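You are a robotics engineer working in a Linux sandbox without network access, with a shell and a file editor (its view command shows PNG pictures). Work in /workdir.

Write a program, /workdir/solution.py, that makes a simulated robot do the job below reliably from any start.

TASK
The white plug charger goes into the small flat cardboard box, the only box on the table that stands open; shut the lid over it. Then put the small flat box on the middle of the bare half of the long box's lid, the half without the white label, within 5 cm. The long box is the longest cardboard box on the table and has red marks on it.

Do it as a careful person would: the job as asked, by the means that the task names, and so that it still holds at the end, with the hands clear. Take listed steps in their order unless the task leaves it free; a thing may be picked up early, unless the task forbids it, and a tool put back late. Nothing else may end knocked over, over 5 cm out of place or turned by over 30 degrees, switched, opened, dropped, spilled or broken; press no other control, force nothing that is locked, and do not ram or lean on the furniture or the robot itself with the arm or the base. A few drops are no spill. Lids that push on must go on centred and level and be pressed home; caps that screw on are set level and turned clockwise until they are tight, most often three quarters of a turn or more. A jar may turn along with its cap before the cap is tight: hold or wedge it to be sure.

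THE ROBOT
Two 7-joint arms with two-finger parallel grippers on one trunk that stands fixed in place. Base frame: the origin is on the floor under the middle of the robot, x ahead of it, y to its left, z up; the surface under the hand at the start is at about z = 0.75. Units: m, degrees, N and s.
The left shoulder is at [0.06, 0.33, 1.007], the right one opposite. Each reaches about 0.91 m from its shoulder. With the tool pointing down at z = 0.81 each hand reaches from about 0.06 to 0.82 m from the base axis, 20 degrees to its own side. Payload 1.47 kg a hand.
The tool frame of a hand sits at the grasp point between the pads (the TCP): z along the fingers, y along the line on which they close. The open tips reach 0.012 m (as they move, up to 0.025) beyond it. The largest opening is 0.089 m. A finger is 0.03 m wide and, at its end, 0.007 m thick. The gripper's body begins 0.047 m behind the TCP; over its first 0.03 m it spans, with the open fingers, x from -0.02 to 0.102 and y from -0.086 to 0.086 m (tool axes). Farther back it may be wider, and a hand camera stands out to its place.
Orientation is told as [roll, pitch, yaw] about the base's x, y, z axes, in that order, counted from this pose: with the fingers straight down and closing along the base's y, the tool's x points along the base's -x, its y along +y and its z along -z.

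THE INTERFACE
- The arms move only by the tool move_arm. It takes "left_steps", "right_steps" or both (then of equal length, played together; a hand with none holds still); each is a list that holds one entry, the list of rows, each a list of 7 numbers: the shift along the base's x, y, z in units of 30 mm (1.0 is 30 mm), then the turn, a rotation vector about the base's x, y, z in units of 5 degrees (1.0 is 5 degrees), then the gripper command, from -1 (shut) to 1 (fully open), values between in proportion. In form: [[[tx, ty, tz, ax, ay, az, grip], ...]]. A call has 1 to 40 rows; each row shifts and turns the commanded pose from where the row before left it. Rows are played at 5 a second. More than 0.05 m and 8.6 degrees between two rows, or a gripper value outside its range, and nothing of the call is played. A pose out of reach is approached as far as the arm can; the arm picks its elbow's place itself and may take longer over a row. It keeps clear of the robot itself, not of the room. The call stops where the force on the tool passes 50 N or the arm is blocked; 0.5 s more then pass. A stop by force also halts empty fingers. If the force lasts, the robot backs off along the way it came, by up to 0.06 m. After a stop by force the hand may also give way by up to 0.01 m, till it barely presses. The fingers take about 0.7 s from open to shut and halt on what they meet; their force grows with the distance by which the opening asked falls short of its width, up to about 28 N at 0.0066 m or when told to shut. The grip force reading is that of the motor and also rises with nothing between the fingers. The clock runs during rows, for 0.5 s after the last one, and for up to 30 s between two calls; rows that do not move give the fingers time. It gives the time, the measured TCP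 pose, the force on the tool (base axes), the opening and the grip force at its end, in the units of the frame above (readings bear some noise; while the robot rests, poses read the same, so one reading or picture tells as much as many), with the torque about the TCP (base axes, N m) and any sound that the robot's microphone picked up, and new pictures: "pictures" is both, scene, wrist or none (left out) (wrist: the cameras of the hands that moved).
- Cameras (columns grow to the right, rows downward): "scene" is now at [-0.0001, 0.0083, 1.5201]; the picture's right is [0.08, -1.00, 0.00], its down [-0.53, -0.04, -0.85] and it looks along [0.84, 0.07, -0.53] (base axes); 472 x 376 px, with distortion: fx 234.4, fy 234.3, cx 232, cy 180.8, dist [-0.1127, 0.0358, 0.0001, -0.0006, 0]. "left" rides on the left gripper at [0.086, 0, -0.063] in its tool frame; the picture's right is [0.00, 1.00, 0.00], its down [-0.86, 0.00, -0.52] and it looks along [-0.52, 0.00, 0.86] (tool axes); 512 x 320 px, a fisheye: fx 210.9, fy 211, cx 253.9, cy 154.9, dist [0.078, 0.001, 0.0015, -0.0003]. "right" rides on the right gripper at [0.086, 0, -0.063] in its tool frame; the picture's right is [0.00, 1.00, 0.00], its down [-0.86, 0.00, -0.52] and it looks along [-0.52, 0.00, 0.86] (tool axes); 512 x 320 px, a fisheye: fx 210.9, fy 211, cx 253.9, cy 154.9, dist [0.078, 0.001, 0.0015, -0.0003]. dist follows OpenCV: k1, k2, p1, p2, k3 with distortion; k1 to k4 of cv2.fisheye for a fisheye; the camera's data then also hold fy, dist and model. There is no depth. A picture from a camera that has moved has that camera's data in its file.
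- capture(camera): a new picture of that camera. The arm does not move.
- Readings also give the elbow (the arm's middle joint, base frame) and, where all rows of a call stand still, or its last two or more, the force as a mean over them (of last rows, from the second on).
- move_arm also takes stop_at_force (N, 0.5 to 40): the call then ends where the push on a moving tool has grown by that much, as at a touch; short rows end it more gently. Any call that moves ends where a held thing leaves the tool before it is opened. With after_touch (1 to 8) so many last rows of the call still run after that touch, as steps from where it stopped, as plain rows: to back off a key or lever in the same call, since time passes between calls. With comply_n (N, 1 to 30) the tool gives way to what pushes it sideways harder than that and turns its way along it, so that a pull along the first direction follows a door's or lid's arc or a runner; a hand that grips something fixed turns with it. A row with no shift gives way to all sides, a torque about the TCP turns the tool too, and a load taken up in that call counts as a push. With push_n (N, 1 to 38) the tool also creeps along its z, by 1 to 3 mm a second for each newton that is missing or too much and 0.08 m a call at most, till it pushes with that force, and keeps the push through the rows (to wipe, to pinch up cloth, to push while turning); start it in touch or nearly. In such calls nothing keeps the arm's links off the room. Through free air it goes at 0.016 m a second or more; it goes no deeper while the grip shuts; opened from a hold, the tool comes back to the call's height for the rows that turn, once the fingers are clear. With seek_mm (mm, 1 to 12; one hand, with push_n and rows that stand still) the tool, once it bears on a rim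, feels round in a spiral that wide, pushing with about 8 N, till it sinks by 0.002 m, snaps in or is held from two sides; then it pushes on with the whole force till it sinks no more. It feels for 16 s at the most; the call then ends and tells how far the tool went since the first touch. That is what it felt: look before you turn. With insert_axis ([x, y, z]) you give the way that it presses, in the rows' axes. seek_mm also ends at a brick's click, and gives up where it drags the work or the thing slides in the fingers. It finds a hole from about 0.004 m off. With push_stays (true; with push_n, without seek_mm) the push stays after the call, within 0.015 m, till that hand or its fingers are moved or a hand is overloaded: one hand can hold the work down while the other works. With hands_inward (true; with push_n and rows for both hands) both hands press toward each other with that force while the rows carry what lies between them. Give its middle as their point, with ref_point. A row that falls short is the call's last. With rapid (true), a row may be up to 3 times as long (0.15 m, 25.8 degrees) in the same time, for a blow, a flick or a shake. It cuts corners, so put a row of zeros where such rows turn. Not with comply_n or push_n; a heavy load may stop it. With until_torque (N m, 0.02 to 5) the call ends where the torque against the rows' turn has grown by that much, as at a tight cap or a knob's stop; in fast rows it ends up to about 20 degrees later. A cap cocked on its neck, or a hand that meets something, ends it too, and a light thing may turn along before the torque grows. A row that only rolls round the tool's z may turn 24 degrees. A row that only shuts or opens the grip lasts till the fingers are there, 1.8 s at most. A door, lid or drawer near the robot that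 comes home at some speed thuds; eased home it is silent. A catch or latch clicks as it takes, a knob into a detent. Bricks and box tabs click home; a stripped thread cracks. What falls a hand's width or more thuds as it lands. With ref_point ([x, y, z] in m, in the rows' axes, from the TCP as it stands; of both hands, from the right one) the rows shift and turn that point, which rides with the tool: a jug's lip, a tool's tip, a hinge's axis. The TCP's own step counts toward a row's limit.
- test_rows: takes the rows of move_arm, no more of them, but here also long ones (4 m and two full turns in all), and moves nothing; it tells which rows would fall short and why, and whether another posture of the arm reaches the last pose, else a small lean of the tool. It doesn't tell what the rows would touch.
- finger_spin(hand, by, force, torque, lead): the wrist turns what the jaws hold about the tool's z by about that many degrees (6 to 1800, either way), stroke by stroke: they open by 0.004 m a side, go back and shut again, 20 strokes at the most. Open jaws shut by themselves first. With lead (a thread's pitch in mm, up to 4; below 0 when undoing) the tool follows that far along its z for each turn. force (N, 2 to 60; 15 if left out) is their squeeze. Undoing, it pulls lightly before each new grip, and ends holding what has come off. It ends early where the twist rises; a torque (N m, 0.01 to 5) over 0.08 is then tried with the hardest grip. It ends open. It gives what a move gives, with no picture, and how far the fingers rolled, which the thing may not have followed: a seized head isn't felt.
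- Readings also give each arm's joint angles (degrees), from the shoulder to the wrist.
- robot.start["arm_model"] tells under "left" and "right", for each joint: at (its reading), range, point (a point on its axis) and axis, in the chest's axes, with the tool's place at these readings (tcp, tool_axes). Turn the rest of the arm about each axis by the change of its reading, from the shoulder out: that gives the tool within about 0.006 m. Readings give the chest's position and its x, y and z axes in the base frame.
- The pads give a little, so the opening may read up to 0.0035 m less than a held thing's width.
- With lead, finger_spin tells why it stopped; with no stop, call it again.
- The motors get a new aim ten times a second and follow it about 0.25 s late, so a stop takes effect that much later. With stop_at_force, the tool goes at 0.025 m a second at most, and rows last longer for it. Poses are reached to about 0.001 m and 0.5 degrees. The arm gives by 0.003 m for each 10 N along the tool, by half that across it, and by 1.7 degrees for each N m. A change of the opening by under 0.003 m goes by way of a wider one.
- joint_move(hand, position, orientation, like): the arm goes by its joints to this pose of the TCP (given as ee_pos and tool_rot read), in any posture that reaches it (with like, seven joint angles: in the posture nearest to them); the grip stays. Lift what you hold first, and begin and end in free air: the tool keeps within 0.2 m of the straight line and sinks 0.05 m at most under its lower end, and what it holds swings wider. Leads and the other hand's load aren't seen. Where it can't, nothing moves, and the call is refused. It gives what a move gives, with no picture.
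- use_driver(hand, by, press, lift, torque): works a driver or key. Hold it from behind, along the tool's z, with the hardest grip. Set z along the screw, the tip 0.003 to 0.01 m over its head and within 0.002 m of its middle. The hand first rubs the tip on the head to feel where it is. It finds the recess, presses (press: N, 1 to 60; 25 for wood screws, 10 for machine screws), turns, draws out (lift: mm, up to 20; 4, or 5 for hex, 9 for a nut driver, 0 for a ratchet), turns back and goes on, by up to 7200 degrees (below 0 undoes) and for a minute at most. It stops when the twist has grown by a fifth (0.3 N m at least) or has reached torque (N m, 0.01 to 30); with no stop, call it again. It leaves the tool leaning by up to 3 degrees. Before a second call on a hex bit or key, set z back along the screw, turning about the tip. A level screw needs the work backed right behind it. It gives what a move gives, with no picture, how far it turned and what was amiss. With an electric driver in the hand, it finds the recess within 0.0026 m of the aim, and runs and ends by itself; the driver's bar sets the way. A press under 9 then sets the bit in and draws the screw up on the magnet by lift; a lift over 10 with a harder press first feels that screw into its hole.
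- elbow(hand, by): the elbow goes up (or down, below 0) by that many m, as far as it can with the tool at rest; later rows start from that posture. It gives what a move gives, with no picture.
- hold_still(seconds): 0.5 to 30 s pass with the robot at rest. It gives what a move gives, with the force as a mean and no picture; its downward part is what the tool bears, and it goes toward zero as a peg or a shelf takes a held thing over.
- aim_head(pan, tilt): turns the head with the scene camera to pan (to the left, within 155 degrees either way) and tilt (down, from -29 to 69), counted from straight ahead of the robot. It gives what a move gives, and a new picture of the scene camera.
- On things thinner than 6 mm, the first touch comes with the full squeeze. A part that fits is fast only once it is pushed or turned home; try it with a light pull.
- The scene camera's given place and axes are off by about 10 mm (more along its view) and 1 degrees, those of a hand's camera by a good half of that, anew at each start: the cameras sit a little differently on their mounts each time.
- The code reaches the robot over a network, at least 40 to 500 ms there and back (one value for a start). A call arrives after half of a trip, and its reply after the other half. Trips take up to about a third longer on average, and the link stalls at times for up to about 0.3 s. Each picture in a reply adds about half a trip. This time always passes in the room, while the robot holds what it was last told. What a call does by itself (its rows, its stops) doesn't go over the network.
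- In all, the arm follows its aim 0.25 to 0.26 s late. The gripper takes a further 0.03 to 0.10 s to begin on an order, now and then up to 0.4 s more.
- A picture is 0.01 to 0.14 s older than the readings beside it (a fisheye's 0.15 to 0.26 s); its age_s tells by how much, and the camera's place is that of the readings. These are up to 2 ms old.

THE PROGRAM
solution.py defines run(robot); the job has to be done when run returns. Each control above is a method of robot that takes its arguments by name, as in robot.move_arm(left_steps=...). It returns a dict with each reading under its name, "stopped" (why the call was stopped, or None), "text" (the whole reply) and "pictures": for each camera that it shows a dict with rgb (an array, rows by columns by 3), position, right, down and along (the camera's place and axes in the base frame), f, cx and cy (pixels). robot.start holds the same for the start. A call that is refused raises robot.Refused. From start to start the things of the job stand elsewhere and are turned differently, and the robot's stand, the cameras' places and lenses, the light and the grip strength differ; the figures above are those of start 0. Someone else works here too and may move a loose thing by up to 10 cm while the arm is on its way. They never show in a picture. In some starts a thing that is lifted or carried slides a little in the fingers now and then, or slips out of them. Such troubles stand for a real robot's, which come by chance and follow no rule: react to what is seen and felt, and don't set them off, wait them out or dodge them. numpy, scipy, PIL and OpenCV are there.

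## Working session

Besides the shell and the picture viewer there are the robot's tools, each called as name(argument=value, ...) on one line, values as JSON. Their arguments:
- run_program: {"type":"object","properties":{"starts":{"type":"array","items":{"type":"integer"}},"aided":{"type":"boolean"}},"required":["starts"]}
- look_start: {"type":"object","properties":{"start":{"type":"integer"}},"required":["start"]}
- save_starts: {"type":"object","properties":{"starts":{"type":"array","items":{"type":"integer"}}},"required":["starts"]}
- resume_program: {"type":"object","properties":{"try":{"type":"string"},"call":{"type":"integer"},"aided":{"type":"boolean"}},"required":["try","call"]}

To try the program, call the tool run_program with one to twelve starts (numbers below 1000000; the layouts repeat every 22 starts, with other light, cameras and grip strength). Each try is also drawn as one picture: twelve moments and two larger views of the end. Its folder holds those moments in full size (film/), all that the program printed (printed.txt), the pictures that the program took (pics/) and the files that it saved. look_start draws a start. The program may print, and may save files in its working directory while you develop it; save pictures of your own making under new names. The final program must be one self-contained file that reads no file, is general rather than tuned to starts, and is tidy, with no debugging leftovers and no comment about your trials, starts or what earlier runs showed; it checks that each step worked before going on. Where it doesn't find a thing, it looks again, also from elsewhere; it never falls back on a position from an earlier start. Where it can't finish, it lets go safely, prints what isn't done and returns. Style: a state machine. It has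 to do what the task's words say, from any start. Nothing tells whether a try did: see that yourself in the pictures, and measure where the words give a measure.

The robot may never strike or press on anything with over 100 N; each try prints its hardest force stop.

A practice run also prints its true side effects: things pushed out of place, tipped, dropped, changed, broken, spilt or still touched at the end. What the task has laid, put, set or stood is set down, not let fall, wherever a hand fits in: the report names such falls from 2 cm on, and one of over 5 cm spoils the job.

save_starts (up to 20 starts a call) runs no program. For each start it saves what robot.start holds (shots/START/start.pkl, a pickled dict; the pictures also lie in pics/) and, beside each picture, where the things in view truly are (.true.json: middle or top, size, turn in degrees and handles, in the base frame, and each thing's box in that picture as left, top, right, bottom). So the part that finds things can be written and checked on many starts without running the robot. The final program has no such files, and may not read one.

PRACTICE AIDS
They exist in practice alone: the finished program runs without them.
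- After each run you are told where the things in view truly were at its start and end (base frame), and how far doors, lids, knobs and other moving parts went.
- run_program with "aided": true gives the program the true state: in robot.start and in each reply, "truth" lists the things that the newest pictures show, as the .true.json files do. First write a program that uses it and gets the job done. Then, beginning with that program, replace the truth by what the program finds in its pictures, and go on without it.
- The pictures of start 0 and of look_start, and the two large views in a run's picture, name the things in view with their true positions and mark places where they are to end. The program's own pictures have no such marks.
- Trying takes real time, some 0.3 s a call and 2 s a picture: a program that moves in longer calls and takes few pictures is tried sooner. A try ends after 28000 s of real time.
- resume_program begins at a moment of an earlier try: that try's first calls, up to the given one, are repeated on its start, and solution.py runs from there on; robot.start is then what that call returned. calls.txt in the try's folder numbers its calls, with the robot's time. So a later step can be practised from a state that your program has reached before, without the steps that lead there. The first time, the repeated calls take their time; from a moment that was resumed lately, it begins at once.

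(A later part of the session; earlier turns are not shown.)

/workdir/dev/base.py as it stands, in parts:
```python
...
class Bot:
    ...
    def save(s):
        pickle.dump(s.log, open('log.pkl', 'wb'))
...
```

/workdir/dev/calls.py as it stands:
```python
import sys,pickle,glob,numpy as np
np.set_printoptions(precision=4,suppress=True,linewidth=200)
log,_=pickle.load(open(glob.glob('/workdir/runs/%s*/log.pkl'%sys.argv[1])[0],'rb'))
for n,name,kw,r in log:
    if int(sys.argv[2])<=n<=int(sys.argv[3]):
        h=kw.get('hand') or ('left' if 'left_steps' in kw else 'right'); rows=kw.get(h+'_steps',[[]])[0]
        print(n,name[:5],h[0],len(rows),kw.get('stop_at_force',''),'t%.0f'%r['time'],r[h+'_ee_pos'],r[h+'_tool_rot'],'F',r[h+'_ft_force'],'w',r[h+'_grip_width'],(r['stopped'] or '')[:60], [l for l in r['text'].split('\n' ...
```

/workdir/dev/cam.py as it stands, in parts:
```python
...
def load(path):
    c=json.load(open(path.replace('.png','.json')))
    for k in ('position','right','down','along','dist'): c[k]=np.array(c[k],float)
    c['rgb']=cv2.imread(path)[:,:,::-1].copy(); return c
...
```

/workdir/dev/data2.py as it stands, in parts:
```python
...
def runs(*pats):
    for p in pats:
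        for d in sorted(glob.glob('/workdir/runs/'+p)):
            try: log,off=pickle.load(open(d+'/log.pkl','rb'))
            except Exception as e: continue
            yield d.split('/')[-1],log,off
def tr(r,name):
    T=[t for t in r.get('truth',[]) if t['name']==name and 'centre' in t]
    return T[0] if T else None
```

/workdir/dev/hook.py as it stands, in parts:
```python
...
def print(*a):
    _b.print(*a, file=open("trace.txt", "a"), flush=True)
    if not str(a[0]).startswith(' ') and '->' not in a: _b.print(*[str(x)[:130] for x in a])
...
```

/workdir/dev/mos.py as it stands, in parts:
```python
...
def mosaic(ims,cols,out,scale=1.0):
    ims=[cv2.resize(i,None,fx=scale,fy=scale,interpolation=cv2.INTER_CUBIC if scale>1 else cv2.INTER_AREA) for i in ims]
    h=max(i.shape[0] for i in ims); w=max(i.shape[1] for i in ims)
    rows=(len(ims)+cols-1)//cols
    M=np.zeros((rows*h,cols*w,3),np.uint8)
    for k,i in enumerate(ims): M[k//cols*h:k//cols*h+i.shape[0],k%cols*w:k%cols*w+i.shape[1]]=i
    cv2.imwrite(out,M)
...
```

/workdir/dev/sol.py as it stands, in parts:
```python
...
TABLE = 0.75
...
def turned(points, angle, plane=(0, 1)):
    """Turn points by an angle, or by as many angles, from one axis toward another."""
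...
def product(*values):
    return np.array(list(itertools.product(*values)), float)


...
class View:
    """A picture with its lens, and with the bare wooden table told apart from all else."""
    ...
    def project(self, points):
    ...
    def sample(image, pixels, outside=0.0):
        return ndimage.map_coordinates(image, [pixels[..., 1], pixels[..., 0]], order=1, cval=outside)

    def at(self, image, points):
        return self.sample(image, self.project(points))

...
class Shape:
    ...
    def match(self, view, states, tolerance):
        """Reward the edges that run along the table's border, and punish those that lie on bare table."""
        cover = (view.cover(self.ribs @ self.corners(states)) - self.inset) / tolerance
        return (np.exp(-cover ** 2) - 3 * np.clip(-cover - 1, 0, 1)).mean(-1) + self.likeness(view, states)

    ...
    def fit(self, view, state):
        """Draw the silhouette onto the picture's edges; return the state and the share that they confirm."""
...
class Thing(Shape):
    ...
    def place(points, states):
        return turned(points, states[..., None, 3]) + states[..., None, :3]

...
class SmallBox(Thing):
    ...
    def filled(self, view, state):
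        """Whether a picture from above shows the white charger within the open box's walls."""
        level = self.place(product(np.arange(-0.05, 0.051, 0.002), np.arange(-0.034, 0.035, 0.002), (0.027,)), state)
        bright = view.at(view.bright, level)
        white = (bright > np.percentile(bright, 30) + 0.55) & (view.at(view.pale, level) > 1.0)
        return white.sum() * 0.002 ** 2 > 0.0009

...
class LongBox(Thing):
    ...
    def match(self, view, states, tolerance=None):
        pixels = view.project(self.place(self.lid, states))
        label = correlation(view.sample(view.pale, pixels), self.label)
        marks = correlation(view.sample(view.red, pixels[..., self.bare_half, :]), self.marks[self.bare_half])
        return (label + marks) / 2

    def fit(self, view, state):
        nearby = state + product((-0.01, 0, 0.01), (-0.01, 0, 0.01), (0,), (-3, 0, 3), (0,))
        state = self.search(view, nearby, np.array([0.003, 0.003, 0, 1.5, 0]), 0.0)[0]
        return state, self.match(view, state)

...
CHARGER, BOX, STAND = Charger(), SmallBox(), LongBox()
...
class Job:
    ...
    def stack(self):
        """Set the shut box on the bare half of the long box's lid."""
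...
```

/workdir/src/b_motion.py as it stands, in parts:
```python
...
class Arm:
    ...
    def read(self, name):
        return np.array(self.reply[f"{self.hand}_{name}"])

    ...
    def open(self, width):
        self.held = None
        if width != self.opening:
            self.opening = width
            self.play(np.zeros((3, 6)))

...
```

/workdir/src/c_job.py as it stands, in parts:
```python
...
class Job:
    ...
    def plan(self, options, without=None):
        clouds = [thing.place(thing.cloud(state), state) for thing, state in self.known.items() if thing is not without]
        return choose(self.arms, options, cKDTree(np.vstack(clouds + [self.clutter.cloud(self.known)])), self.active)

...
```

```bash
cd /workdir && cat src/c_job.py; cat dev/build.sh; ls dev runs
```

```text
# ---------------------------------------------------------------- the job

LOW = 0.02
LIFTS_AND_BOWS = [*itertools.product((LOW, 0.07, 0.1), (0, -0.09, 0.09, -0.18, 0.18)), (0.155, 0)]
BOX_SPOTS = ((0.56, 0.0), (0.5, -0.08), (0.48, 0.06), (0.62, 0.06))
CHARGER_SPOTS = ((0.55, -0.3), (0.48, -0.4), (0.45, -0.25), (0.62, -0.2))
LOOKOUTS = product((0.5, 0.78), (0.15, -0.15, -0.45))
ATTEMPTS = 12


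class State(Enum):
    SURVEY = auto()
    FIND_BOX = auto()
    FIND_CHARGER = auto()
    TIP_CHARGER = auto()
    PACK = auto()
    FETCH_CHARGER = auto()
    MOVE_BOX = auto()
    SHUT = auto()
    FIND_STAND = auto()
    STACK = auto()
    CHECK = auto()
    DONE = auto()
    GIVE_UP = auto()


class Job:
    """The state machine: each state is the method of its name, and returns the next state."""

    def __init__(self, robot):
        self.robot = robot
        self.arms = [Arm(robot, hand) for hand in REST]
        self.active = None
        self.overview = self.clutter = None
        self.known = {}
        self.trail = []
        self.packed = self.closed = self.stacked = False
        self.visits = Counter()

    def run(self):
        state = State.SURVEY
        while state not in (State.DONE, State.GIVE_UP):
            self.visits[state] += 1
            if self.visits[state] > ATTEMPTS * (3 if state is State.FIND_BOX else 1):
                break
            try:
                state = getattr(self, state.name.lower())()
            except Setback as setback:
                print(f"{state.name}: {setback}")
                self.let_go()
                state = State.SURVEY
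        self.report()

    def report(self):
        steps = (("the charger is not in the small box", self.packed), ("the lid is not shut", self.closed),
                 ("the small box is not on the long box", self.stacked))
        undone = [words for words, done in steps if not done]
        print("Not done: " + "; ".join(undone) + "." if undone else "The job is done.")

    # states

    def survey(self):
        """Take both arms out of the way and look over the table with the head camera."""
        for arm in self.arms:
            arm.rest()
        self.active = None
        pan = -5 + 4 * ((self.visits[State.SURVEY] % 3) - 1)
        self.overview = View(self.robot.aim_head(pan=pan, tilt=48)["pictures"]["scene"])
        self.clutter = Clutter()
        self.clutter.carve(self.overview, doubt=6)
        self.known = {}
        return State.FIND_BOX

    def find_box(self):
        view = self.find(BOX, form=0 if self.closed else 95)
        lid = self.known[BOX][4]
        if lid > 80:
            self.packed, self.closed = BOX.filled(view, self.known[BOX]), False
        if not self.packed:
            return State.FIND_CHARGER if lid > 80 else State.GIVE_UP
        self.closed = self.closed and lid < 15
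        return State.FIND_STAND if self.closed else State.SHUT

    def find_charger(self):
        self.find(CHARGER)
        return State.PACK if round(self.known[CHARGER][4]) == CHARGER.FLAT else State.TIP_CHARGER

    def tip_charger(self):
        """Tip a charger that stands too tall for the box onto its face."""
        options = [Nudge(self.known[CHARGER], side, heading, pitch)
                   for side in (-1, 1) for heading in (0, 180) for pitch in (10, 30, 45, 57)]
        plan = self.plan(options, without=CHARGER)
        if plan is None:
            return State.FETCH_CHARGER
        self.approach(plan)
        for pose in plan.option.pushing():
            plan.arm.move(pose, 0.004, stop_at_force=5)
        self.leave(plan.arm)
        return State.FIND_CHARGER

    def pack(self):
        """Lay the charger crosswise into the box, coming in over the front wall."""
        box, charger = self.known[BOX], self.known[CHARGER]
        options = []
        for grasp in charger_grasps():
            target = np.r_[box[:2], box[2] + BOX.floor, box[3] + 90 - grasp.heading, 0]
            options += carries(CHARGER, charger, [target], [grasp], lead=0.09, rise=0.063)
        plan = self.plan(options, without=CHARGER)
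        if plan is None:
            pick_ups = carries(CHARGER, charger, [charger], charger_grasps())
            awkward_box = self.plan(pick_ups, without=CHARGER) and not self.box_is_handy()
            return State.MOVE_BOX if awkward_box else State.FETCH_CHARGER
        self.carry(plan, receiver=BOX)
        del self.known[CHARGER]
        return State.FIND_BOX

    def fetch_charger(self):
        """Bring the charger to where it can be grasped for packing."""
        source = self.known[CHARGER]
        targets = [np.array([*spot, TABLE, yaw, source[4]]) for spot in CHARGER_SPOTS for yaw in (20, 60, 200, 240)]
        self.relocate(CHARGER, carries(CHARGER, source, targets, rough_charger_grasps(source), most_turn=100))
        return State.FIND_CHARGER

    def move_box(self):
        """Bring the box to where both hands can work on it, or at least draw it nearer."""
        yaws, grasps = ((0, 180), shut_box_grasps()) if self.closed else ((0, -30), open_box_grasps())
        source = self.known[BOX]
        targets = [np.array([*spot, TABLE, yaw, source[4]]) for spot in BOX_SPOTS for yaw in yaws]
        unturned = [np.r_[spot, source[2:]] for spot in BOX_SPOTS]
        pulls = carries(BOX, source, unturned, grasps + ([] if self.closed else lid_grasps()))
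        self.relocate(BOX, carries(BOX, source, targets, grasps), [way for way in pulls if way.lift == LOW])
        return State.FIND_BOX

    def shut(self):
        """Swing the lid down and press it home."""
        options = [Sweep(self.known[BOX], heading, pitch) for heading in range(0, 360, 30) for pitch in (0, 15, 30)]
        plan = self.plan(options, without=BOX)
        if plan is None:
            return State.MOVE_BOX
        arm, sweep = plan.arm, plan.option
        self.approach(plan)
        for pose in sweep.swinging():
            arm.move(pose, 0.004, stop_at_force=8)
        home = sweep.against(0)
        height = arm.touch(home, 7)
        self.leave(arm)
        self.closed = height is not None and height < 0.003
        self.known[BOX][4] = 0
        return State.FIND_BOX

    def find_stand(self):
        self.find(STAND)
        return State.STACK

    def stack(self):
        """Set the shut box on the bare half of the long box's lid."""
        stand = self.known[STAND]
        targets = [np.r_[STAND.bare_middle(stand), stand[3] + yaw, 0] for yaw in range(0, 360, 90)]
        plan = self.plan(carries(BOX, self.known[BOX], targets, shut_box_grasps(), lead=0.16, rise=0.042), without=BOX)
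        if plan is None:
            return State.MOVE_BOX
        self.carry(plan, receiver=STAND)
        return State.CHECK

    def check(self):
        """See that the box lies where it was set down, and take the hand away."""
        if BOX.stray(self.look(self.active), self.known[BOX]) > 0.035:
            raise Setback("the small box does not lie where it was set down")
        self.active.rest()
        self.stacked = True
        return State.DONE

    # looking

    def find(self, thing, form=0):
        """Find a thing's exact state with a hand camera, and return the picture that shows it."""
        last = self.known.pop(thing, None)
        guesses = thing.guesses(self.overview, form) if last is None else [last]
        if last is None and self.visits[State.SURVEY] > 2:
            guesses += [np.array([*spot, TABLE, 0, form]) for spot in LOOKOUTS]
        for guess in guesses:
            for arm in self.vantages(guess):
                view = self.look(arm)
                state = thing.locate(view, guess)
                if state is not None and np.linalg.norm(state[:2] - view.position[:2]) < 0.13 + 0.12 * (thing is STAND):
                    self.known[thing] = state
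                    return view
                guess = guess if state is None else state
        raise Setback(f"the {thing.name} was not found")

    def vantages(self, spot):
        """Bring a hand camera over a spot, from one side after another."""
        if self.active and np.linalg.norm(self.active.pose()[:2] - spot[:2]) < 0.1:
            yield self.active
        used = []
        for _ in range(2):
            headings = [heading for heading in range(-120, 121, 20) if all(abs(heading - h) > 50 for h in used)]
            plan = self.plan([Glance(spot, heading, pitch, back, cost) for heading in headings
                              for pitch, back, cost in ((31, 0.06, 0), (42, 0.08, 1), (48, 0.14, 3))])
            if plan:
                used.append(plan.option.pose[3])
                self.engage(plan)
                yield plan.arm

    def look(self, arm):
        view = arm.look()
        self.clutter.carve(view, doubt=2)
        return view

    def confirm(self, arm, thing):
        """Look at a known thing again, and return the small correction to its state."""
        before = self.known[thing]
        state = thing.locate(self.look(arm), before, leniency=0.2)
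        if state is None:
            raise Setback(f"the {thing.name} is no longer in sight")
        change = state - before
        change[3] = wrap(change[3])
        if np.linalg.norm(change[:2]) > 0.015 or abs(change[3]) > 8 or abs(change[4]) > 15:
            raise Setback(f"the {thing.name} has moved")
        self.known[thing] = before + change
        return change

    def box_is_handy(self):
        box = self.known[BOX]
        return np.linalg.norm(BOX_SPOTS - box[:2], axis=1).min() < 0.02 and abs(wrap(box[3] + 15)) < 25

    # handling

    def plan(self, options, without=None):
        clouds = [thing.place(thing.cloud(state), state) for thing, state in self.known.items() if thing is not without]
        return choose(self.arms, options, cKDTree(np.vstack(clouds + [self.clutter.cloud(self.known)])), self.active)

    def engage(self, plan):
        """Rest the other arm and bring this one to the plan's first pose."""
        if self.active not in (None, plan.arm):
            self.active.rest()
        self.active = plan.arm
        plan.arm.travel(plan.option.poses()[0], plan.joints)
        plan.arm.open(OPEN)

    def approach(self, plan):
        """Near the plan's thing, looking at it afresh from each pose on the way."""
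        arm, way = plan.arm, plan.option
        self.engage(plan)
        for index in range(len(way.approach())):
            if index:
                arm.move(way.approach()[index])
            way.source = way.source + self.confirm(arm, way.thing)
            arm.open(way.opening)

    def carry(self, plan, receiver=None):
        arm, way = plan.arm, plan.option
        self.approach(plan)
        above, take = way.taking()
        arm.move(above)
        arm.move(take, 0.005, stop_at_force=5)
        arm.grasp(way.grasp.widths)
        self.trail = [take]
        for pose in way.carrying():
            arm.move(pose, 0.018)
            self.trail.append(pose)
        for _ in range(2 if receiver is BOX else 1):
            if receiver is BOX:
                way.target = way.target + self.confirm(arm, BOX) * (1, 1, 0, 1, 0)
            above, put = way.putting()
            arm.move(above, 0.018)
            self.trail.append(above)
        if receiver is STAND and not STAND.in_place(self.look(arm), self.known[STAND]):
            raise Setback("the long box has moved")
        height = arm.touch(put, 5)
        if height is None or height > SAG:
            raise Setback(f"the {way.thing.name} did not come to rest at the height expected")
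        arm.open(way.opening)
        self.known[way.thing] = way.target
        self.leave(arm)

    def relocate(self, thing, options, fallbacks=()):
        plan = self.plan(options, without=thing) or self.plan(fallbacks, without=thing)
        if plan is None:
            raise Setback(f"no hand can reach the {thing.name}")
        self.carry(plan)

    @staticmethod
    def leave(arm):
        for pose in way_out(arm.pose()):
            arm.move(pose)

    def let_go(self):
        """After a setback: put back what is still held, free the fingers and rise clear of the table."""
        arm = self.active
        if arm is None:
            return
        with suppress(Setback):
            if arm.held and self.trail:
                for pose in self.trail[:0:-1]:
                    arm.move(pose, 0.018)
                arm.touch(self.trail[0], 5)
        self.trail, arm.held = [], None
        with suppress(Setback):
            arm.open(max(arm.opening, min(OPEN, arm.read("grip_width") + 0.012)))
            if arm.pose()[2] < CRUISE - 0.01:
                self.leave(arm)


def carries(thing, source, targets, grasps, lead=0.0, rise=0.02, most_turn=270):
    """All ways to bring a thing to one of the targets, turning it either way round."""
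    options = []
    for target, grasp, (lift, bow), round_trip in itertools.product(targets, grasps, LIFTS_AND_BOWS, (-360, 0, 360)):
        turn = wrap(target[3] - source[3]) + round_trip
        if abs(turn) <= most_turn:
            goal = np.r_[target[:3], source[3] + turn, target[4]]
            options.append(Carry(thing, source, goal, grasp, lift, bow, lead, rise if lead else lift))
    return options


def run(robot):
    Job(robot).run()
#!/bin/bash
cd /workdir; cat src/a_vision.py src/b_motion.py src/c_job.py > dev/sol.py
if [ "$1" = final ]; then cp dev/sol.py solution.py; else cat dev/sol.py dev/hook.py > solution.py; fi
python3 -c "import sys; sys.path.insert(0,'/workdir'); import solution"; wc -l dev/sol.py
dev:
ba.pkl
ba.py
base.py
build.sh
cal.pkl
calls.py
cam.py
data.py
data2.py
e1.py
e2.py
e3.py
e4.py
e5.py
events.py
fing.py
fing2.py
fing3.py
hook.py
kin.py
mos.py
mot.py
seg.py
slides.py
sol.py
tcal.py
tcover.py
tfind.py
thand.py
thead.py
tloc.py
tmap.py
tplan.py
tr.sh
tscene.py
twhy.py
vis0.py
why.py

runs:
002_start9
003_start9
004_start9
005_start9
006_start9
007_start3
007_start7
008_start0
008_start1
008_start10
008_start2
008_start29
008_start4
008_start5
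008_start6
008_start8
008_start9
009_start2
010_start0
010_start3
010_start5
010_start6
011_start1
011_start10
011_start4
011_start7
011_start8
011_start9
012_start10
012_start22
012_start23
012_start24
012_start25
012_start26
012_start4
012_start7
013_start22
013_start27
013_start28
013_start29
013_start30
013_start31
013_start32
013_start44
```

```bash
cd /workdir && ls runs/013_start44 runs/013_start44/pics | head -60; cat dev/data2.py dev/hook.py; head -30 runs/013_start44/trace.txt 2>/dev/null
```

```text
runs/013_start44:
calls.txt
film
film.png
log.pkl
pics
printed.txt
solution.py
trace.txt

runs/013_start44/pics:
000_left.json
000_left.png
000_right.json
000_right.png
000_scene.json
000_scene.png
005_scene.json
005_scene.png
008_right.json
008_right.png
011_right.json
011_right.png
028_right.json
028_right.png
032_right.json
032_right.png
035_right.json
035_right.png
038_scene.json
038_scene.png
040_left.json
040_left.png
044_left.json
044_left.png
047_left.json
047_left.png
051_right.json
051_right.png
055_left.json
055_left.png
058_scene.json
058_scene.png
060_left.json
060_left.png
066_right.json
066_right.png
069_right.json
069_right.png
071_right.json
071_right.png
076_left.json
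076_left.png
080_right.json
080_right.png
082_right.json
082_right.png
098_right.json
098_right.png
101_right.json
import pickle, glob, numpy as np
def runs(*pats):
    for p in pats:
        for d in sorted(glob.glob('/workdir/runs/'+p)):
            try: log,off=pickle.load(open(d+'/log.pkl','rb'))
            except Exception as e: continue
            yield d.split('/')[-1],log,off
def tr(r,name):
    T=[t for t in r.get('truth',[]) if t['name']==name and 'centre' in t]
    return T[0] if T else None


# ---- dev hook
import pickle as _pk, time as _tm
class _Proxy:
    def __init__(s, robot): s.r = robot; s.start = robot.start; s.Refused = robot.Refused; s.n = 0; s.log = []; s.last = robot.start
    def __getattr__(s, name):
        def f(**kw):
            out = getattr(s.r, name)(**kw); s.n += 1; s.last = out; s.log.append((s.n, name, kw, out))
            extra = [l for l in out['text'].split('\n') if 'heard' in l or 'lean' in l]
            if out['stopped'] or extra: print('   call', s.n, name, (out['stopped'] or '').replace('the force on the tool changed by as much as was asked','FORCE').replace("; the commanded pose now lies on the row's line, as far along as the tool got",''), extra or '')
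            return out
        return f
import builtins as _b

def print(*a):
    _b.print(*a, file=open("trace.txt", "a"), flush=True)
    if not str(a[0]).startswith(' ') and '->' not in a: _b.print(*[str(x)[:130] for x in a])
def run(robot):
    p = _Proxy(robot); job = Job(p); np.set_printoptions(precision=4, suppress=True, linewidth=200)
    def wrapm(obj, name, show):
        g = getattr(obj, name)
        def f(*a, **k):
            t = _tm.process_time(); o = g(*a, **k); show(a, o, _tm.process_time() - t); return o
        setattr(obj, name, f)
    for st in State:
        if hasattr(job, st.name.lower()):
            wrapm(job, st.name.lower(), lambda a, o, t, st=st: print(st.name, '->', o.name, 'call', p.n, 't %.0f' % p.last['time'], 'cpu %.1f' % t))
    names = {CHARGER: 'plug charger', BOX: 'small flat box', STAND: 'long box'}
    for th in names:
        def show(a, o, t, th=th):
            T = [x for x in p.last.get('truth', []) if x['name'] == names[th] and 'centre' in x]
            e = '' if not T or o is None else 'err %.1f %.1f %.1f' % (*(1000 * (o[:2] - T[0]['centre'][:2])), wrap(o[3] - T[0]['yaw'] - 90 * (th is STAND)))
            print('   see', p.n, th.name, o if o is None else o[[0,1,3,4]].round(3), e, 'sh %.2f' % th.fit(a[0], a[1] if o is None else o)[1])
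        wrapm(th, 'locate', show)
    wrapm(BOX, 'stray', lambda a, o, t: print('   stray', o))
    def showplan(a, o, t):
        if not a[0] or isinstance(a[0][0], Glance): return
        w = o and o.option
        print('   plan', len(a[0]), '%.1fs' % t, o and (o.arm.hand, (w.grasp[1:4], w.lift, w.target.round(2).tolist()) if isinstance(w, Carry) else (w.side, w.grasp[1:3]) if isinstance(w, Nudge) else (w.heading, w.pitch), np.degrees(o.joints).round().tolist()))
    wrapm(job, 'plan', showplan)
    for arm in job.arms:
        wrapm(arm, 'touch', lambda a, o, t, arm=arm: print('   touch', p.n, o, arm.read('ft_force')))
        wrapm(arm, 'grasp', lambda a, o, t, arm=arm: print('   grasp', p.n, arm.read('grip_width'), arm.read('finger_force')))
    try: job.run()
    finally: _pk.dump((p.log, {a.hand: a.camera_offset for a in job.arms}), open('log.pkl', 'wb'))
SURVEY -> FIND_BOX call 4 t 9 cpu 0.2
   see 6 small box [ 0.728 -0.095 84.931 94.772] err -0.6 0.5 -0.1 sh 0.88
FIND_BOX -> SHUT call 6 t 16 cpu 5.6
   plan 36 0.3s ('right', (270, 15), [28.0, 20.0, -3.0, 93.0, -8.0, 54.0, 34.0])
   see 8 small box [ 0.728 -0.095 84.885 94.776] err -0.6 0.4 -0.1 sh 0.89
   touch 18 None [-1.2 -0.5  3.4]
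SHUT -> FIND_BOX call 20 t 53 cpu 0.5
   see 21 small box None  sh 0.17
   see 24 small box None  sh 0.13
   see 26 small box None  sh 0.15
FIND_BOX: the small box was not found
SURVEY -> FIND_BOX call 28 t 76 cpu 0.1
   see 30 small box None  sh 0.12
   see 32 small box None  sh 0.00
   see 34 small box None  sh 0.17
   see 37 small box None  sh 0.42
   see 40 small box None  sh 0.23
FIND_BOX: the small box was not found
SURVEY -> FIND_BOX call 42 t 126 cpu 0.1
   see 44 small box None  sh 0.10
   see 48 small box None  sh 0.09
   see 50 small box None  sh 0.12
   see 52 small box None  sh 0.09
   see 55 small box [ 0.797 -0.102 87.528 16.913] err 0.6 0.4 1.5 sh 0.79
   see 58 small box [ 0.796 -0.101 85.65  17.624] err 0.3 1.3 -0.4 sh 0.66
FIND_BOX -> SHUT call 58 t 180 cpu 26.8
   plan 36 0.2s ('right', (270, 30), [23.0, 44.0, -5.0, 63.0, -11.0, 47.0, 30.0])
   see 60 small box [ 0.797 -0.101 86.337 15.934] err 0.6 1.0 0.3 sh 0.80
   call 70 move_arm stopped in row 16 (right hand): FORCE ['heard: click']
   touch 70 -0.0004507778996414302 [0.4 0.2 1.7]
```

```bash
cd /workdir && cat dev/mos.py; python3 - <<'E'
from PIL import Image
ims=[Image.open(f'runs/013_start44/pics/{n}_right.png').convert('RGB').resize((1024,640),Image.LANCZOS) for n in ('008','028')]
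W=Image.new('RGB',(1024,1280)); W.paste(ims[0],(0,0)); W.paste(ims[1],(0,640)); W.save('/tmp/a.png')
E
```

```text
import sys,cv2,numpy as np
def mosaic(ims,cols,out,scale=1.0):
    ims=[cv2.resize(i,None,fx=scale,fy=scale,interpolation=cv2.INTER_CUBIC if scale>1 else cv2.INTER_AREA) for i in ims]
    h=max(i.shape[0] for i in ims); w=max(i.shape[1] for i in ims)
    rows=(len(ims)+cols-1)//cols
    M=np.zeros((rows*h,cols*w,3),np.uint8)
    for k,i in enumerate(ims): M[k//cols*h:k//cols*h+i.shape[0],k%cols*w:k%cols*w+i.shape[1]]=i
    cv2.imwrite(out,M)
if __name__=='__main__':
    out,cols,scale=sys.argv[1],int(sys.argv[2]),float(sys.argv[3])
    ims=[]
    for f in sys.argv[4:]:
        i=cv2.imread(f); cv2.putText(i,'/'.join(f.split('/')[-3:]).replace('/pics','').replace('.png',''),(3,12),0,0.4,(255,255,255),1); ims.append(i)
    mosaic(ims,cols,out,scale)
```

View /tmp/a.png

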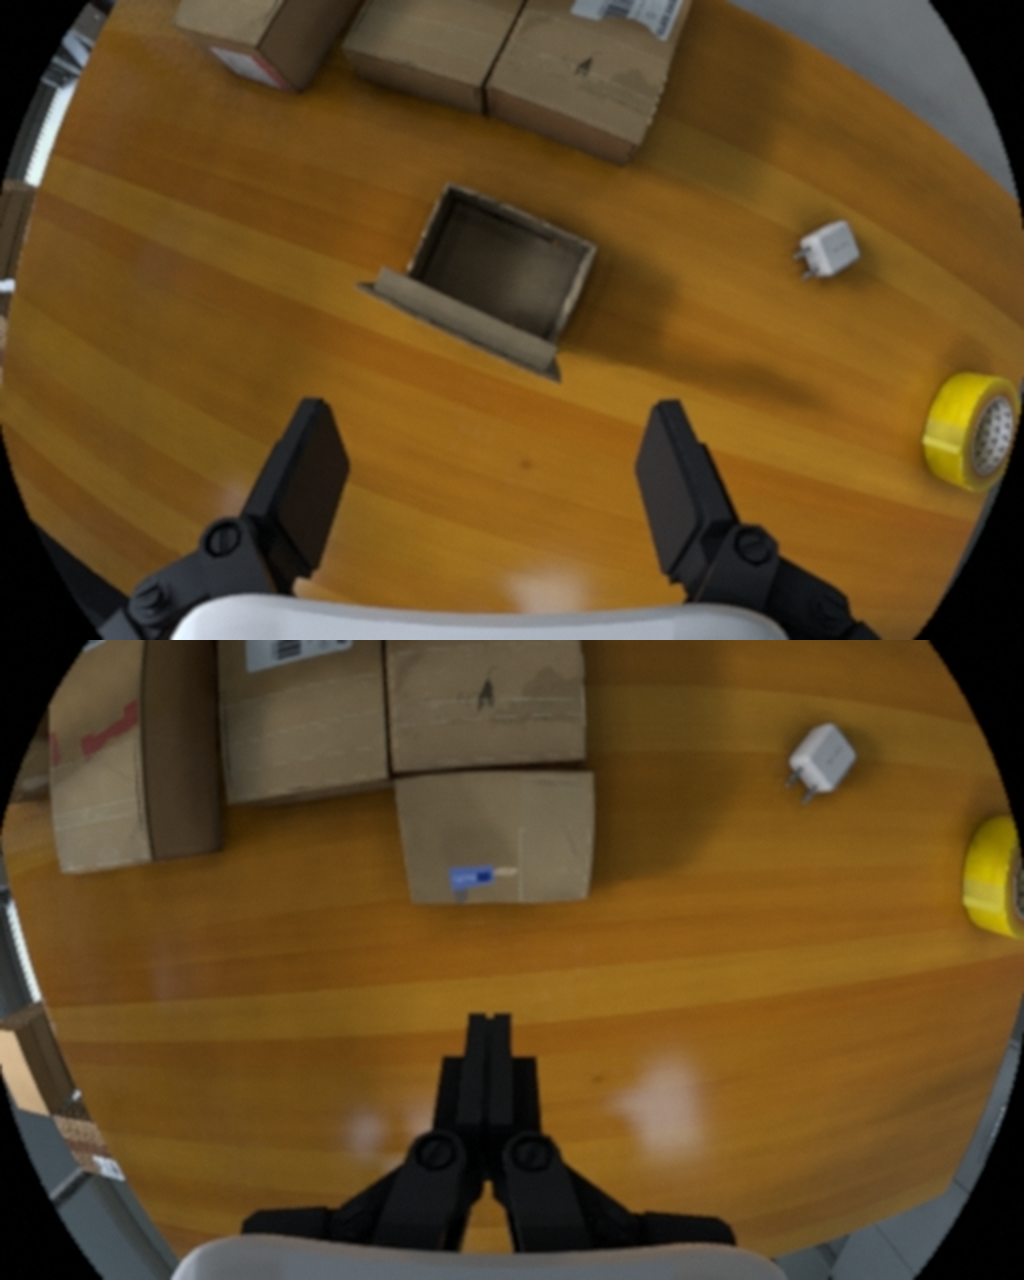

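```bash
cd /workdir && cat dev/tloc.py | head -40; cat > dev/tfill.py <<'E'
import sys; sys.path.insert(0,'/workdir/dev')
from sol import *
from data2 import runs,tr
import pickle
out=[]
for name,log,off in runs('00[89]*','01*'):
    for n,ctl,kw,r in log:
        for h in ('left','right'):
            if h not in r.get('pictures',{}): continue
            b=tr(r,'small flat box')
            if b is None: continue
            p=r['pictures'][h]
            if np.linalg.norm(np.array(b['centre'][:2])-p['position'][:2])>0.15: continue
            v=View(p,off[h])
            g=np.r_[b['centre'][:2],TABLE,b['yaw'],95]
            s,sh=BOX.fit(v,g)
            if sh<0.6 or s[4]<80: continue
            c=tr(r,'plug charger')
            inside=c is not None and np.linalg.norm(np.array(c['centre'][:2])-s[:2])<0.04 and c['centre'][2]<0.78
            held=c is not None and c['centre'][2]>0.78
            out.append((name,n,h,p,off[h],s,inside,held,r[h+'_grip_width']))
pickle.dump(out,open('/tmp/fill.pkl','wb')); print(len(out),sum(o[6] for o in out))
E
OMP_NUM_THREADS=1 python3 dev/tfill.py; python3 - <<'E'
import sys; sys.path.insert(0,'/workdir/dev')
from data2 import runs,tr
for name,log,off in runs('013_start44'):
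    r=log[5][3]
    for t in r['truth']: print(t)
E
```

```text
import sys,time; sys.path.insert(0,'/workdir/dev')
from sol import *; from data2 import *
np.set_printoptions(precision=1,suppress=True,linewidth=200)
th={'c':CHARGER,'b':BOX}[sys.argv[1]]; nm={CHARGER:'plug charger',BOX:'small flat box'}[th]
rng=np.random.default_rng(int(sys.argv[2])); N=bad=0; t0=time.time(); shares=[]
for name,log,off in runs(*sys.argv[3:]):
    for n,_,kw,r in log:
        for h,pic in r['pictures'].items():
            t=tr(r,nm)
            if h=='scene' or not t or t['foot_top_z'][0]>0.7515 or r[h+'_grip_width']<0.085 or r[h+'_ee_pos'][2]<0.93: continue
            if np.linalg.norm(pic['position'][:2]-t['centre'][:2])>0.13: continue
            if th is CHARGER and t['foot_top_z'][0]>0.751: continue
            lid=tr(r,'small flat box lid'); f=(95 if lid and lid['centre'][2]>0.81 else 0) if th is BOX else int(t['tilt']>45)
            v=View(pic,off[h]); g=np.r_[t['centre'][:2]+rng.normal(size=2)*0.04,.75,rng.uniform(0,360),f*(th is BOX)]
            s=th.locate(v,g); N+=1
            e=None if s is None else np.r_[(s[:2]-t['centre'][:2])*1000,wrap(s[3]-t['yaw']),s[4]-f]
            if e is None or np.abs(e[:2]).max()>6 or abs(e[2])>3 or (abs(e[3])>(0.5 if th is CHARGER else 15)): bad+=1; print(name,n,e,flush=True)
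print(nm,bad,'bad of',N,'%.1fs each'%((time.time()-t0)/N))
198 39
{'name': 'plug charger', 'centre': [0.839, -0.347, 0.762], 'size': [0.062, 0.036, 0.024], 'yaw': 135.0, 'tilt': 0, 'foot_top_z': [0.75, 0.774]}
{'name': 'small flat box', 'top': [0.729, -0.095, 0.753], 'size': [0.106, 0.072], 'yaw': 85.0}
{'name': 'small flat box lid', 'centre': [0.687, -0.092, 0.828], 'handles': [[0.683, -0.091, 0.863]], 'moves': 'turns', 'axis': [-0.08, -1.0, 0.0], 'pivot': [0.69, -0.092, 0.785], 'now': 95.0, 'shut_open': [0.0, 170.0]}
{'name': 'small flat box', 'centre': [0.729, -0.095, 0.767], 'size': [0.116, 0.082, 0.034], 'yaw': 85.0, 'tilt': 0, 'foot_top_z': [0.75, 0.784]}
{'name': 'bare front half of the long box lid', 'top': [0.881, 0.163, 0.831], 'size': [0.096, 0.116], 'yaw': -95.0}
{'name': 'free end of the full spare tape roll', 'centre': [0.424, 0.539, 0.984], 'moves': 'turns', 'axis': [0.0, 0.0, -1.0], 'pivot': [0.41, 0.54, 0.984], 'now': 0.0, 'shut_open': [-10.0, 178.0]}
{'name': 'gashed adapter box lid', 'centre': [0.936, -0.101, 0.798], 'handles': [[0.938, -0.05, 0.798]], 'moves': 'turns', 'axis': [1.0, -0.04, 0.0], 'pivot': [0.933, -0.161, 0.798], 'now': -0.0, 'shut_open': [0.0, 170.0]}
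{'name': 'gashed adapter box', 'centre': [0.935, -0.105, 0.774], 'size': [0.114, 0.192, 0.048], 'yaw': -92.0, 'tilt': 0, 'foot_top_z': [0.75, 0.797]}
{'name': 'flat adapter box lid', 'centre': [0.937, 0.016, 0.798], 'handles': [[0.939, 0.067, 0.798]], 'moves': 'turns', 'axis': [1.0, -0.04, 0.0], 'pivot': [0.935, -0.044, 0.798], 'now': -0.0, 'shut_open': [0.0, 170.0]}
{'name': 'full spare tape roll', 'centre': [0.41, 0.6, 0.984], 'size': [0.12, 0.12, 0.048], 'yaw': -90.0, 'tilt': 0, 'foot_top_z': [0.96, 1.008]}
{'name': 'flat adapter box', 'centre': [0.937, 0.012, 0.774], 'size': [0.114, 0.192, 0.048], 'yaw': -92.0, 'tilt': 0, 'foot_top_z': [0.75, 0.797]}
{'name': 'twelve volt two amp adapter box lid', 'centre': [0.2, 0.614, 1.008], 'handles': [[0.197, 0.665, 1.008]], 'moves': 'turns', 'axis': [1.0, 0.05, 0.0], 'pivot': [0.203, 0.554, 1.008], 'now': -0.0, 'shut_open': [0.0, 170.0]}
{'name': 'twelve volt two amp adapter box', 'centre': [0.2, 0.61, 0.984], 'size': [0.114, 0.192, 0.048], 'yaw': -87.0, 'tilt': 0, 'foot_top_z': [0.96, 1.007]}
{'name': 'long box lid', 'centre': [0.946, 0.154, 0.829], 'handles': [[0.942, 0.109, 0.829]], 'moves': 'turns', 'axis': [-1.0, 0.09, 0.0], 'pivot': [0.95, 0.206, 0.829], 'now': -0.0, 'shut_open': [0.0, 170.0]}
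{'name': 'long box', 'centre': [0.946, 0.157, 0.789], 'size': [0.101, 0.254, 0.079], 'yaw': -95.0, 'tilt': 0, 'foot_top_z': [0.75, 0.829]}
```

```bash
cd /workdir && cat > dev/tfill2.py <<'E'
import sys; sys.path.insert(0,'/workdir/dev')
from sol import *
import pickle
from mos import mosaic
D=pickle.load(open('/tmp/fill.pkl','rb'))
ims={0:[],1:[]}
for name,n,h,p,off,s,inside,held,w in D:
    if held: continue
    v=View(p,off)
    xs,ys=np.arange(-0.065,0.065,0.001),np.arange(-0.05,0.05,0.001)
    pts=BOX.place(product(xs,ys,(0.027,)),s); px=v.project(pts)
    im=np.stack([v.sample(p['rgb'][...,c].astype(float),px) for c in (2,1,0)],-1).reshape(len(xs),len(ys),3).transpose(1,0,2)[::-1].astype(np.uint8).copy()
    cv2.putText(im,name[1:3]+'/'+name.split('start')[1]+':%d %d'%(n,BOX.filled(v,s)),(0,9),0,0.32,(255,255,255),1)
    ims[int(inside)].append(im)
print(len(ims[0]),len(ims[1]))
mosaic(ims[1]+ims[0][::3],10,'/tmp/a.png',1.15)
E
OMP_NUM_THREADS=1 python3 dev/tfill2.py
```

```text
127 39
```

View /tmp/a.png

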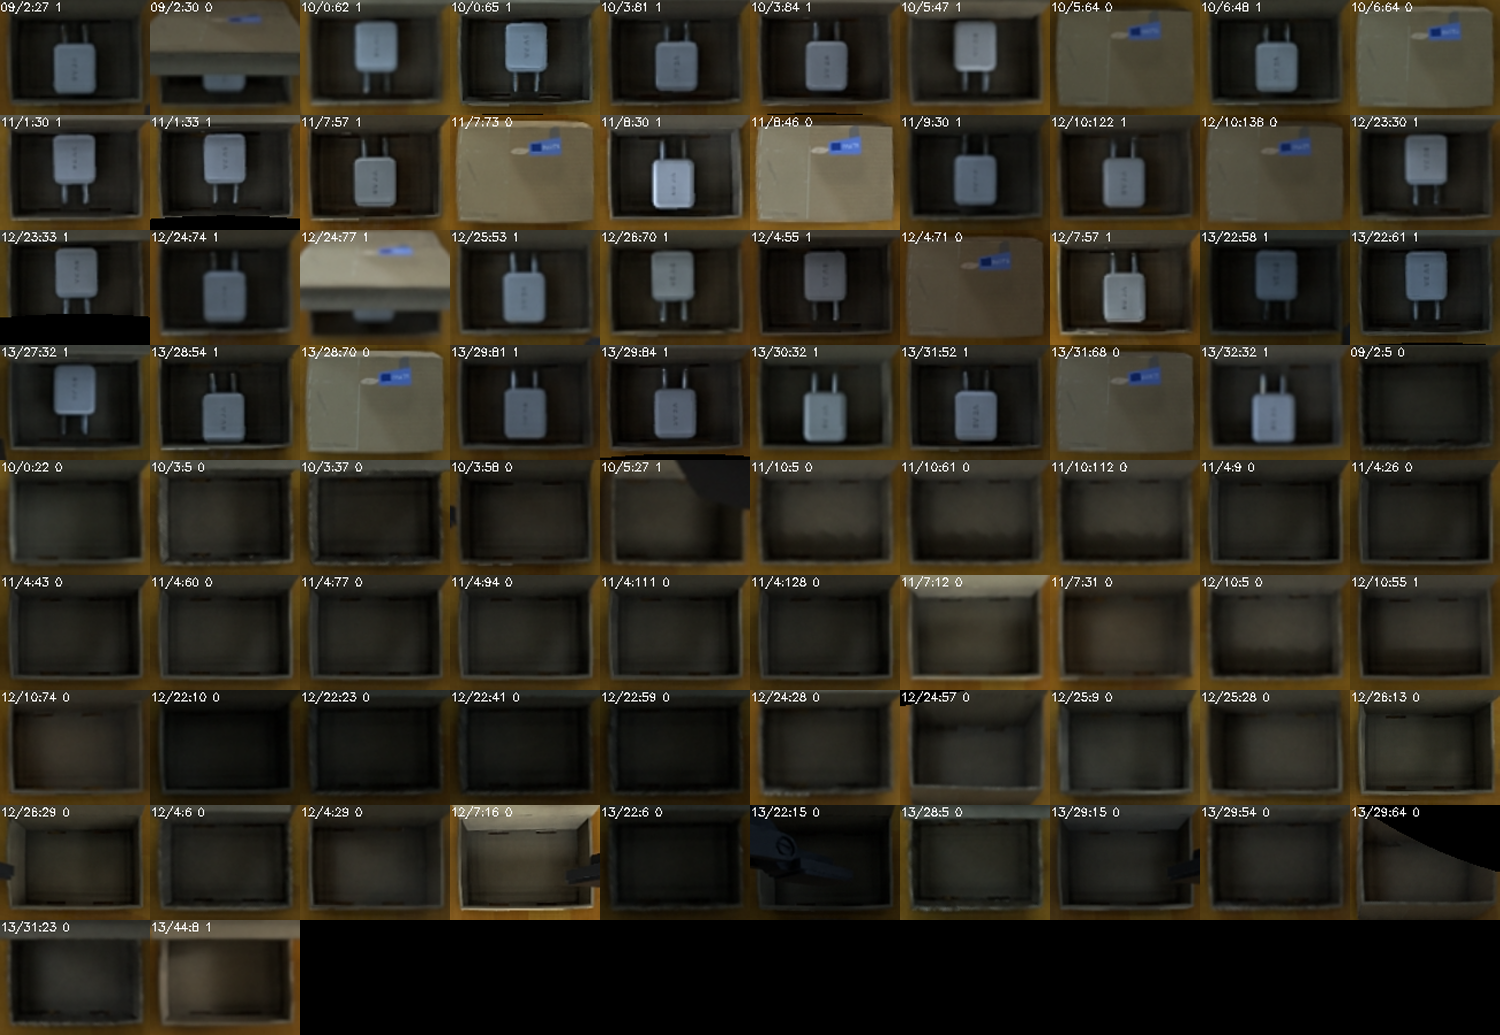

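```bash
cd /workdir && cat > dev/tfill3.py <<'E'
import sys; sys.path.insert(0,'/workdir/dev')
from sol import *
import pickle,time
D=pickle.load(open('/tmp/fill.pkl','rb'))
def contrast(view,state):
    poses = product(np.arange(-0.039, 0.04, 0.003), np.arange(-0.021, 0.022, 0.003), (0.025,), range(0, 180, 15))
    sides = np.array([turned(product((1,), (-0.5, 0, 0.5), (0,)), turn) for turn in (0, 90, 180, 270)]).reshape(-1, 3)
    inner, outer = (view.at(view.bright, BOX.place(BOX.place(sides * (0.022 + m, 0.0185 + m, 0), poses), state)) for m in (-0.005, 0.005))
    steps = np.sort((inner - outer).reshape(-1, 4, 3).mean(-1))
    return steps[:,0].max(), steps[:,1].max()
R=[]
t=time.time()
for name,n,h,p,off,s,inside,held,w in D:
    if held: continue
    v=View(p,off)
    cam=turned(v.position-s[:3],-s[3])
    R.append((inside,*contrast(v,s),name,n,*cam.round(3)))
print((time.time()-t)/len(R))
print('full');  [print('%.2f %.2f'%r[1:3],*r[3:]) for r in sorted([r for r in R if r[0]],key=lambda r:r[2])[:18]]
print('empty'); [print('%.2f %.2f'%r[1:3],*r[3:]) for r in sorted([r for r in R if not r[0]],key=lambda r:-r[2])[:8]]
E
OMP_NUM_THREADS=1 python3 dev/tfill3.py
```

```text
0.05467531479984881
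full
0.08 0.18 011_start7 73 -0.002 0.068 0.276
0.09 0.21 013_start28 70 0.002 0.068 0.271
0.13 0.27 010_start6 64 0.0 0.068 0.28
0.18 0.31 013_start31 68 0.004 0.061 0.271
0.19 0.31 012_start4 71 0.003 0.062 0.276
0.19 0.32 012_start24 77 -0.001 0.147 0.311
0.06 0.33 010_start5 64 0.001 0.06 0.275
0.20 0.37 011_start8 46 0.0 0.065 0.274
0.20 0.38 012_start10 138 -0.001 0.067 0.268
0.18 0.62 009_start2 30 0.006 0.145 0.322
1.01 1.16 013_start27 32 -0.009 0.001 0.314
1.11 1.18 010_start5 47 -0.0 -0.005 0.298
1.15 1.20 011_start1 33 -0.002 0.007 0.293
1.07 1.21 011_start1 30 0.001 -0.002 0.308
1.11 1.22 012_start23 30 0.002 -0.006 0.298
1.12 1.24 013_start32 32 0.003 -0.022 0.304
1.14 1.24 010_start0 62 0.004 -0.006 0.311
1.13 1.26 012_start23 33 -0.0 0.019 0.286
empty
0.33 0.46 012_start10 60 -0.078 -0.042 0.157
0.24 0.45 012_start10 58 -0.038 -0.044 0.19
0.18 0.43 012_start4 13 -0.035 -0.037 0.194
0.19 0.42 012_start10 55 -0.007 -0.039 0.284
0.17 0.40 011_start4 131 -0.034 -0.037 0.193
0.18 0.40 013_start32 5 -0.013 -0.022 0.312
0.18 0.40 011_start4 63 -0.034 -0.038 0.194
0.18 0.39 011_start4 46 -0.034 -0.037 0.194
```

```bash
cd /workdir && cat > dev/sweeps.py <<'E'
import sys,re; sys.path.insert(0,'/workdir/dev')
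from data2 import *
np.set_printoptions(precision=1,suppress=True,linewidth=200)
for name,log,off in runs(*sys.argv[1:]):
    T=open(f'/workdir/runs/{name}/trace.txt').read().split('\n')
    for i,l in enumerate(T):
        m=re.match(r'\w+ -> SHUT call (\d+)',l)
        if not m: continue
        a=int(m.group(1)); plan=T[i+1]
        e=[re.match(r'SHUT -> \w+ call (\d+)',x) for x in T[i+1:]]; e=[int(x.group(1)) for x in e if x]
        if not e: continue
        seen=[(n,tr(r,'small flat box')) for n,_,kw,r in log if a<=n<=e[0]+3 and tr(r,'small flat box')]
        pre=[t for n,t in seen if n<e[0]][-1:]; post=[t for n,t in seen if n>e[0]][:1]
        F=[np.array(r[('left' if 'left_steps' in kw else 'right')+'_ft_force']).round(1).tolist() for n,_,kw,r in log if a+4<n<e[0]-3]
        if pre and post: print(name,plan[17:36],(np.array(post[0]['centre'][:2])-pre[0]['centre'][:2])*1000,post[0]['yaw']-pre[0]['yaw'])
E
python3 dev/sweeps.py '01*'; python3 dev/calls.py 013_start44 8 21
```

```text
010_start0 'left', (270, 0), [ [0. 0.] 0.0
010_start3 'left', (270, 0), [ [0. 0.] 0.0
010_start5 'right', (90, 0), [ [0. 0.] 0.0
010_start6 'right', (90, 0), [ [0. 0.] 0.0
011_start1 'left', (270, 0), [ [0. 0.] 0.0
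011_start7 'right', (90, 0), [ [0. 0.] 0.0
011_start8 'right', (90, 0), [ [0. 0.] 0.0
011_start9 'right', (90, 0), [ [0. 0.] 0.0
012_start10 'right', (90, 0), [ [0. 0.] 0.0
012_start23 'left', (270, 0), [ [0. 0.] 0.0
012_start24 'right', (90, 15),  [0. 0.] 0.0
012_start25 'right', (90, 0), [ [0. 0.] 0.0
012_start26 'right', (90, 0), [ [0. 0.] 0.0
012_start4 'right', (90, 0), [ [0. 0.] 0.0
012_start7 'right', (90, 0), [ [0. 0.] 0.0
013_start22 'left', (270, 0), [ [0. 0.] 0.0
013_start27 'right', (90, 0), [ [0. 0.] 0.0
013_start28 'right', (90, 0), [ [0. 0.] 0.0
013_start29 'left', (270, 0), [ [0. 0.] 0.0
013_start30 'right', (90, 0), [ [0. 0.] 0.0
013_start31 'right', (90, 0), [ [0. 0.] 0.0
013_start32 'right', (90, 0), [ [0. 0.] 0.0
013_start44 'right', (270, 15), [0. 0.] 0.0
013_start44 'right', (270, 30), [0. 0.] 0.0
8 move_ r 2  t22 [0.6347, -0.0861, 0.9796] [-0.1, 15.0, 175.1] F [-0.2, 0.5, 0.5] w 0.0889  
9 move_ r 3  t24 [0.6347, -0.0861, 0.9796] [-0.2, 15.0, 175.1] F [-0.1, 0.4, 0.1] w 0.0  
10 move_ r 31 8 t31 [0.6346, -0.0865, 0.8674] [0.3, 15.0, 174.7] F [0.0, -0.1, -0.1] w 0.0  
11 move_ r 9 8 t34 [0.6587, -0.0883, 0.8687] [-0.2, 15.0, 174.6] F [0.1, -0.4, 0.1] w 0.0  
12 move_ r 7 8 t36 [0.6774, -0.0894, 0.8738] [0.1, 15.0, 175.0] F [0.1, 0.0, -0.3] w 0.0  
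13 move_ r 7 8 t38 [0.6966, -0.0925, 0.8714] [0.1, 15.0, 175.0] F [0.3, 0.1, -0.3] w 0.0  
14 move_ r 7 8 t40 [0.7143, -0.0926, 0.8637] [0.1, 15.0, 175.0] F [0.1, 0.0, -0.6] w 0.0  
15 move_ r 8 8 t42 [0.7299, -0.0955, 0.8519] [-0.4, 15.0, 174.9] F [0.2, -0.2, 0.0] w 0.0  
16 move_ r 8 8 t44 [0.7416, -0.0949, 0.8332] [0.1, 15.0, 175.0] F [0.1, 0.4, -0.5] w 0.0  
17 move_ r 5 7 t46 [0.7464, -0.0961, 0.822] [0.1, 15.0, 175.0] F [0.2, -0.1, 0.1] w 0.0  
18 move_ r 18 7 t50 [0.7463, -0.0971, 0.8089] [0.1, 15.2, 174.5] F [-1.2, -0.5, 3.4] w 0.0  
19 move_ r 5  t51 [0.7299, -0.0945, 0.8665] [0.1, 15.1, 174.5] F [-0.3, 0.2, -0.2] w 0.0  
20 move_ r 6  t53 [0.73, -0.0972, 0.9595] [-0.4, 15.0, 174.4] F [-0.1, -1.3, -0.2] w 0.0  
21 move_ r 2  t54 [0.73, -0.0971, 0.9592] [-0.4, 15.0, 174.4] F [-0.3, 0.0, -0.8] w 0.0  
```

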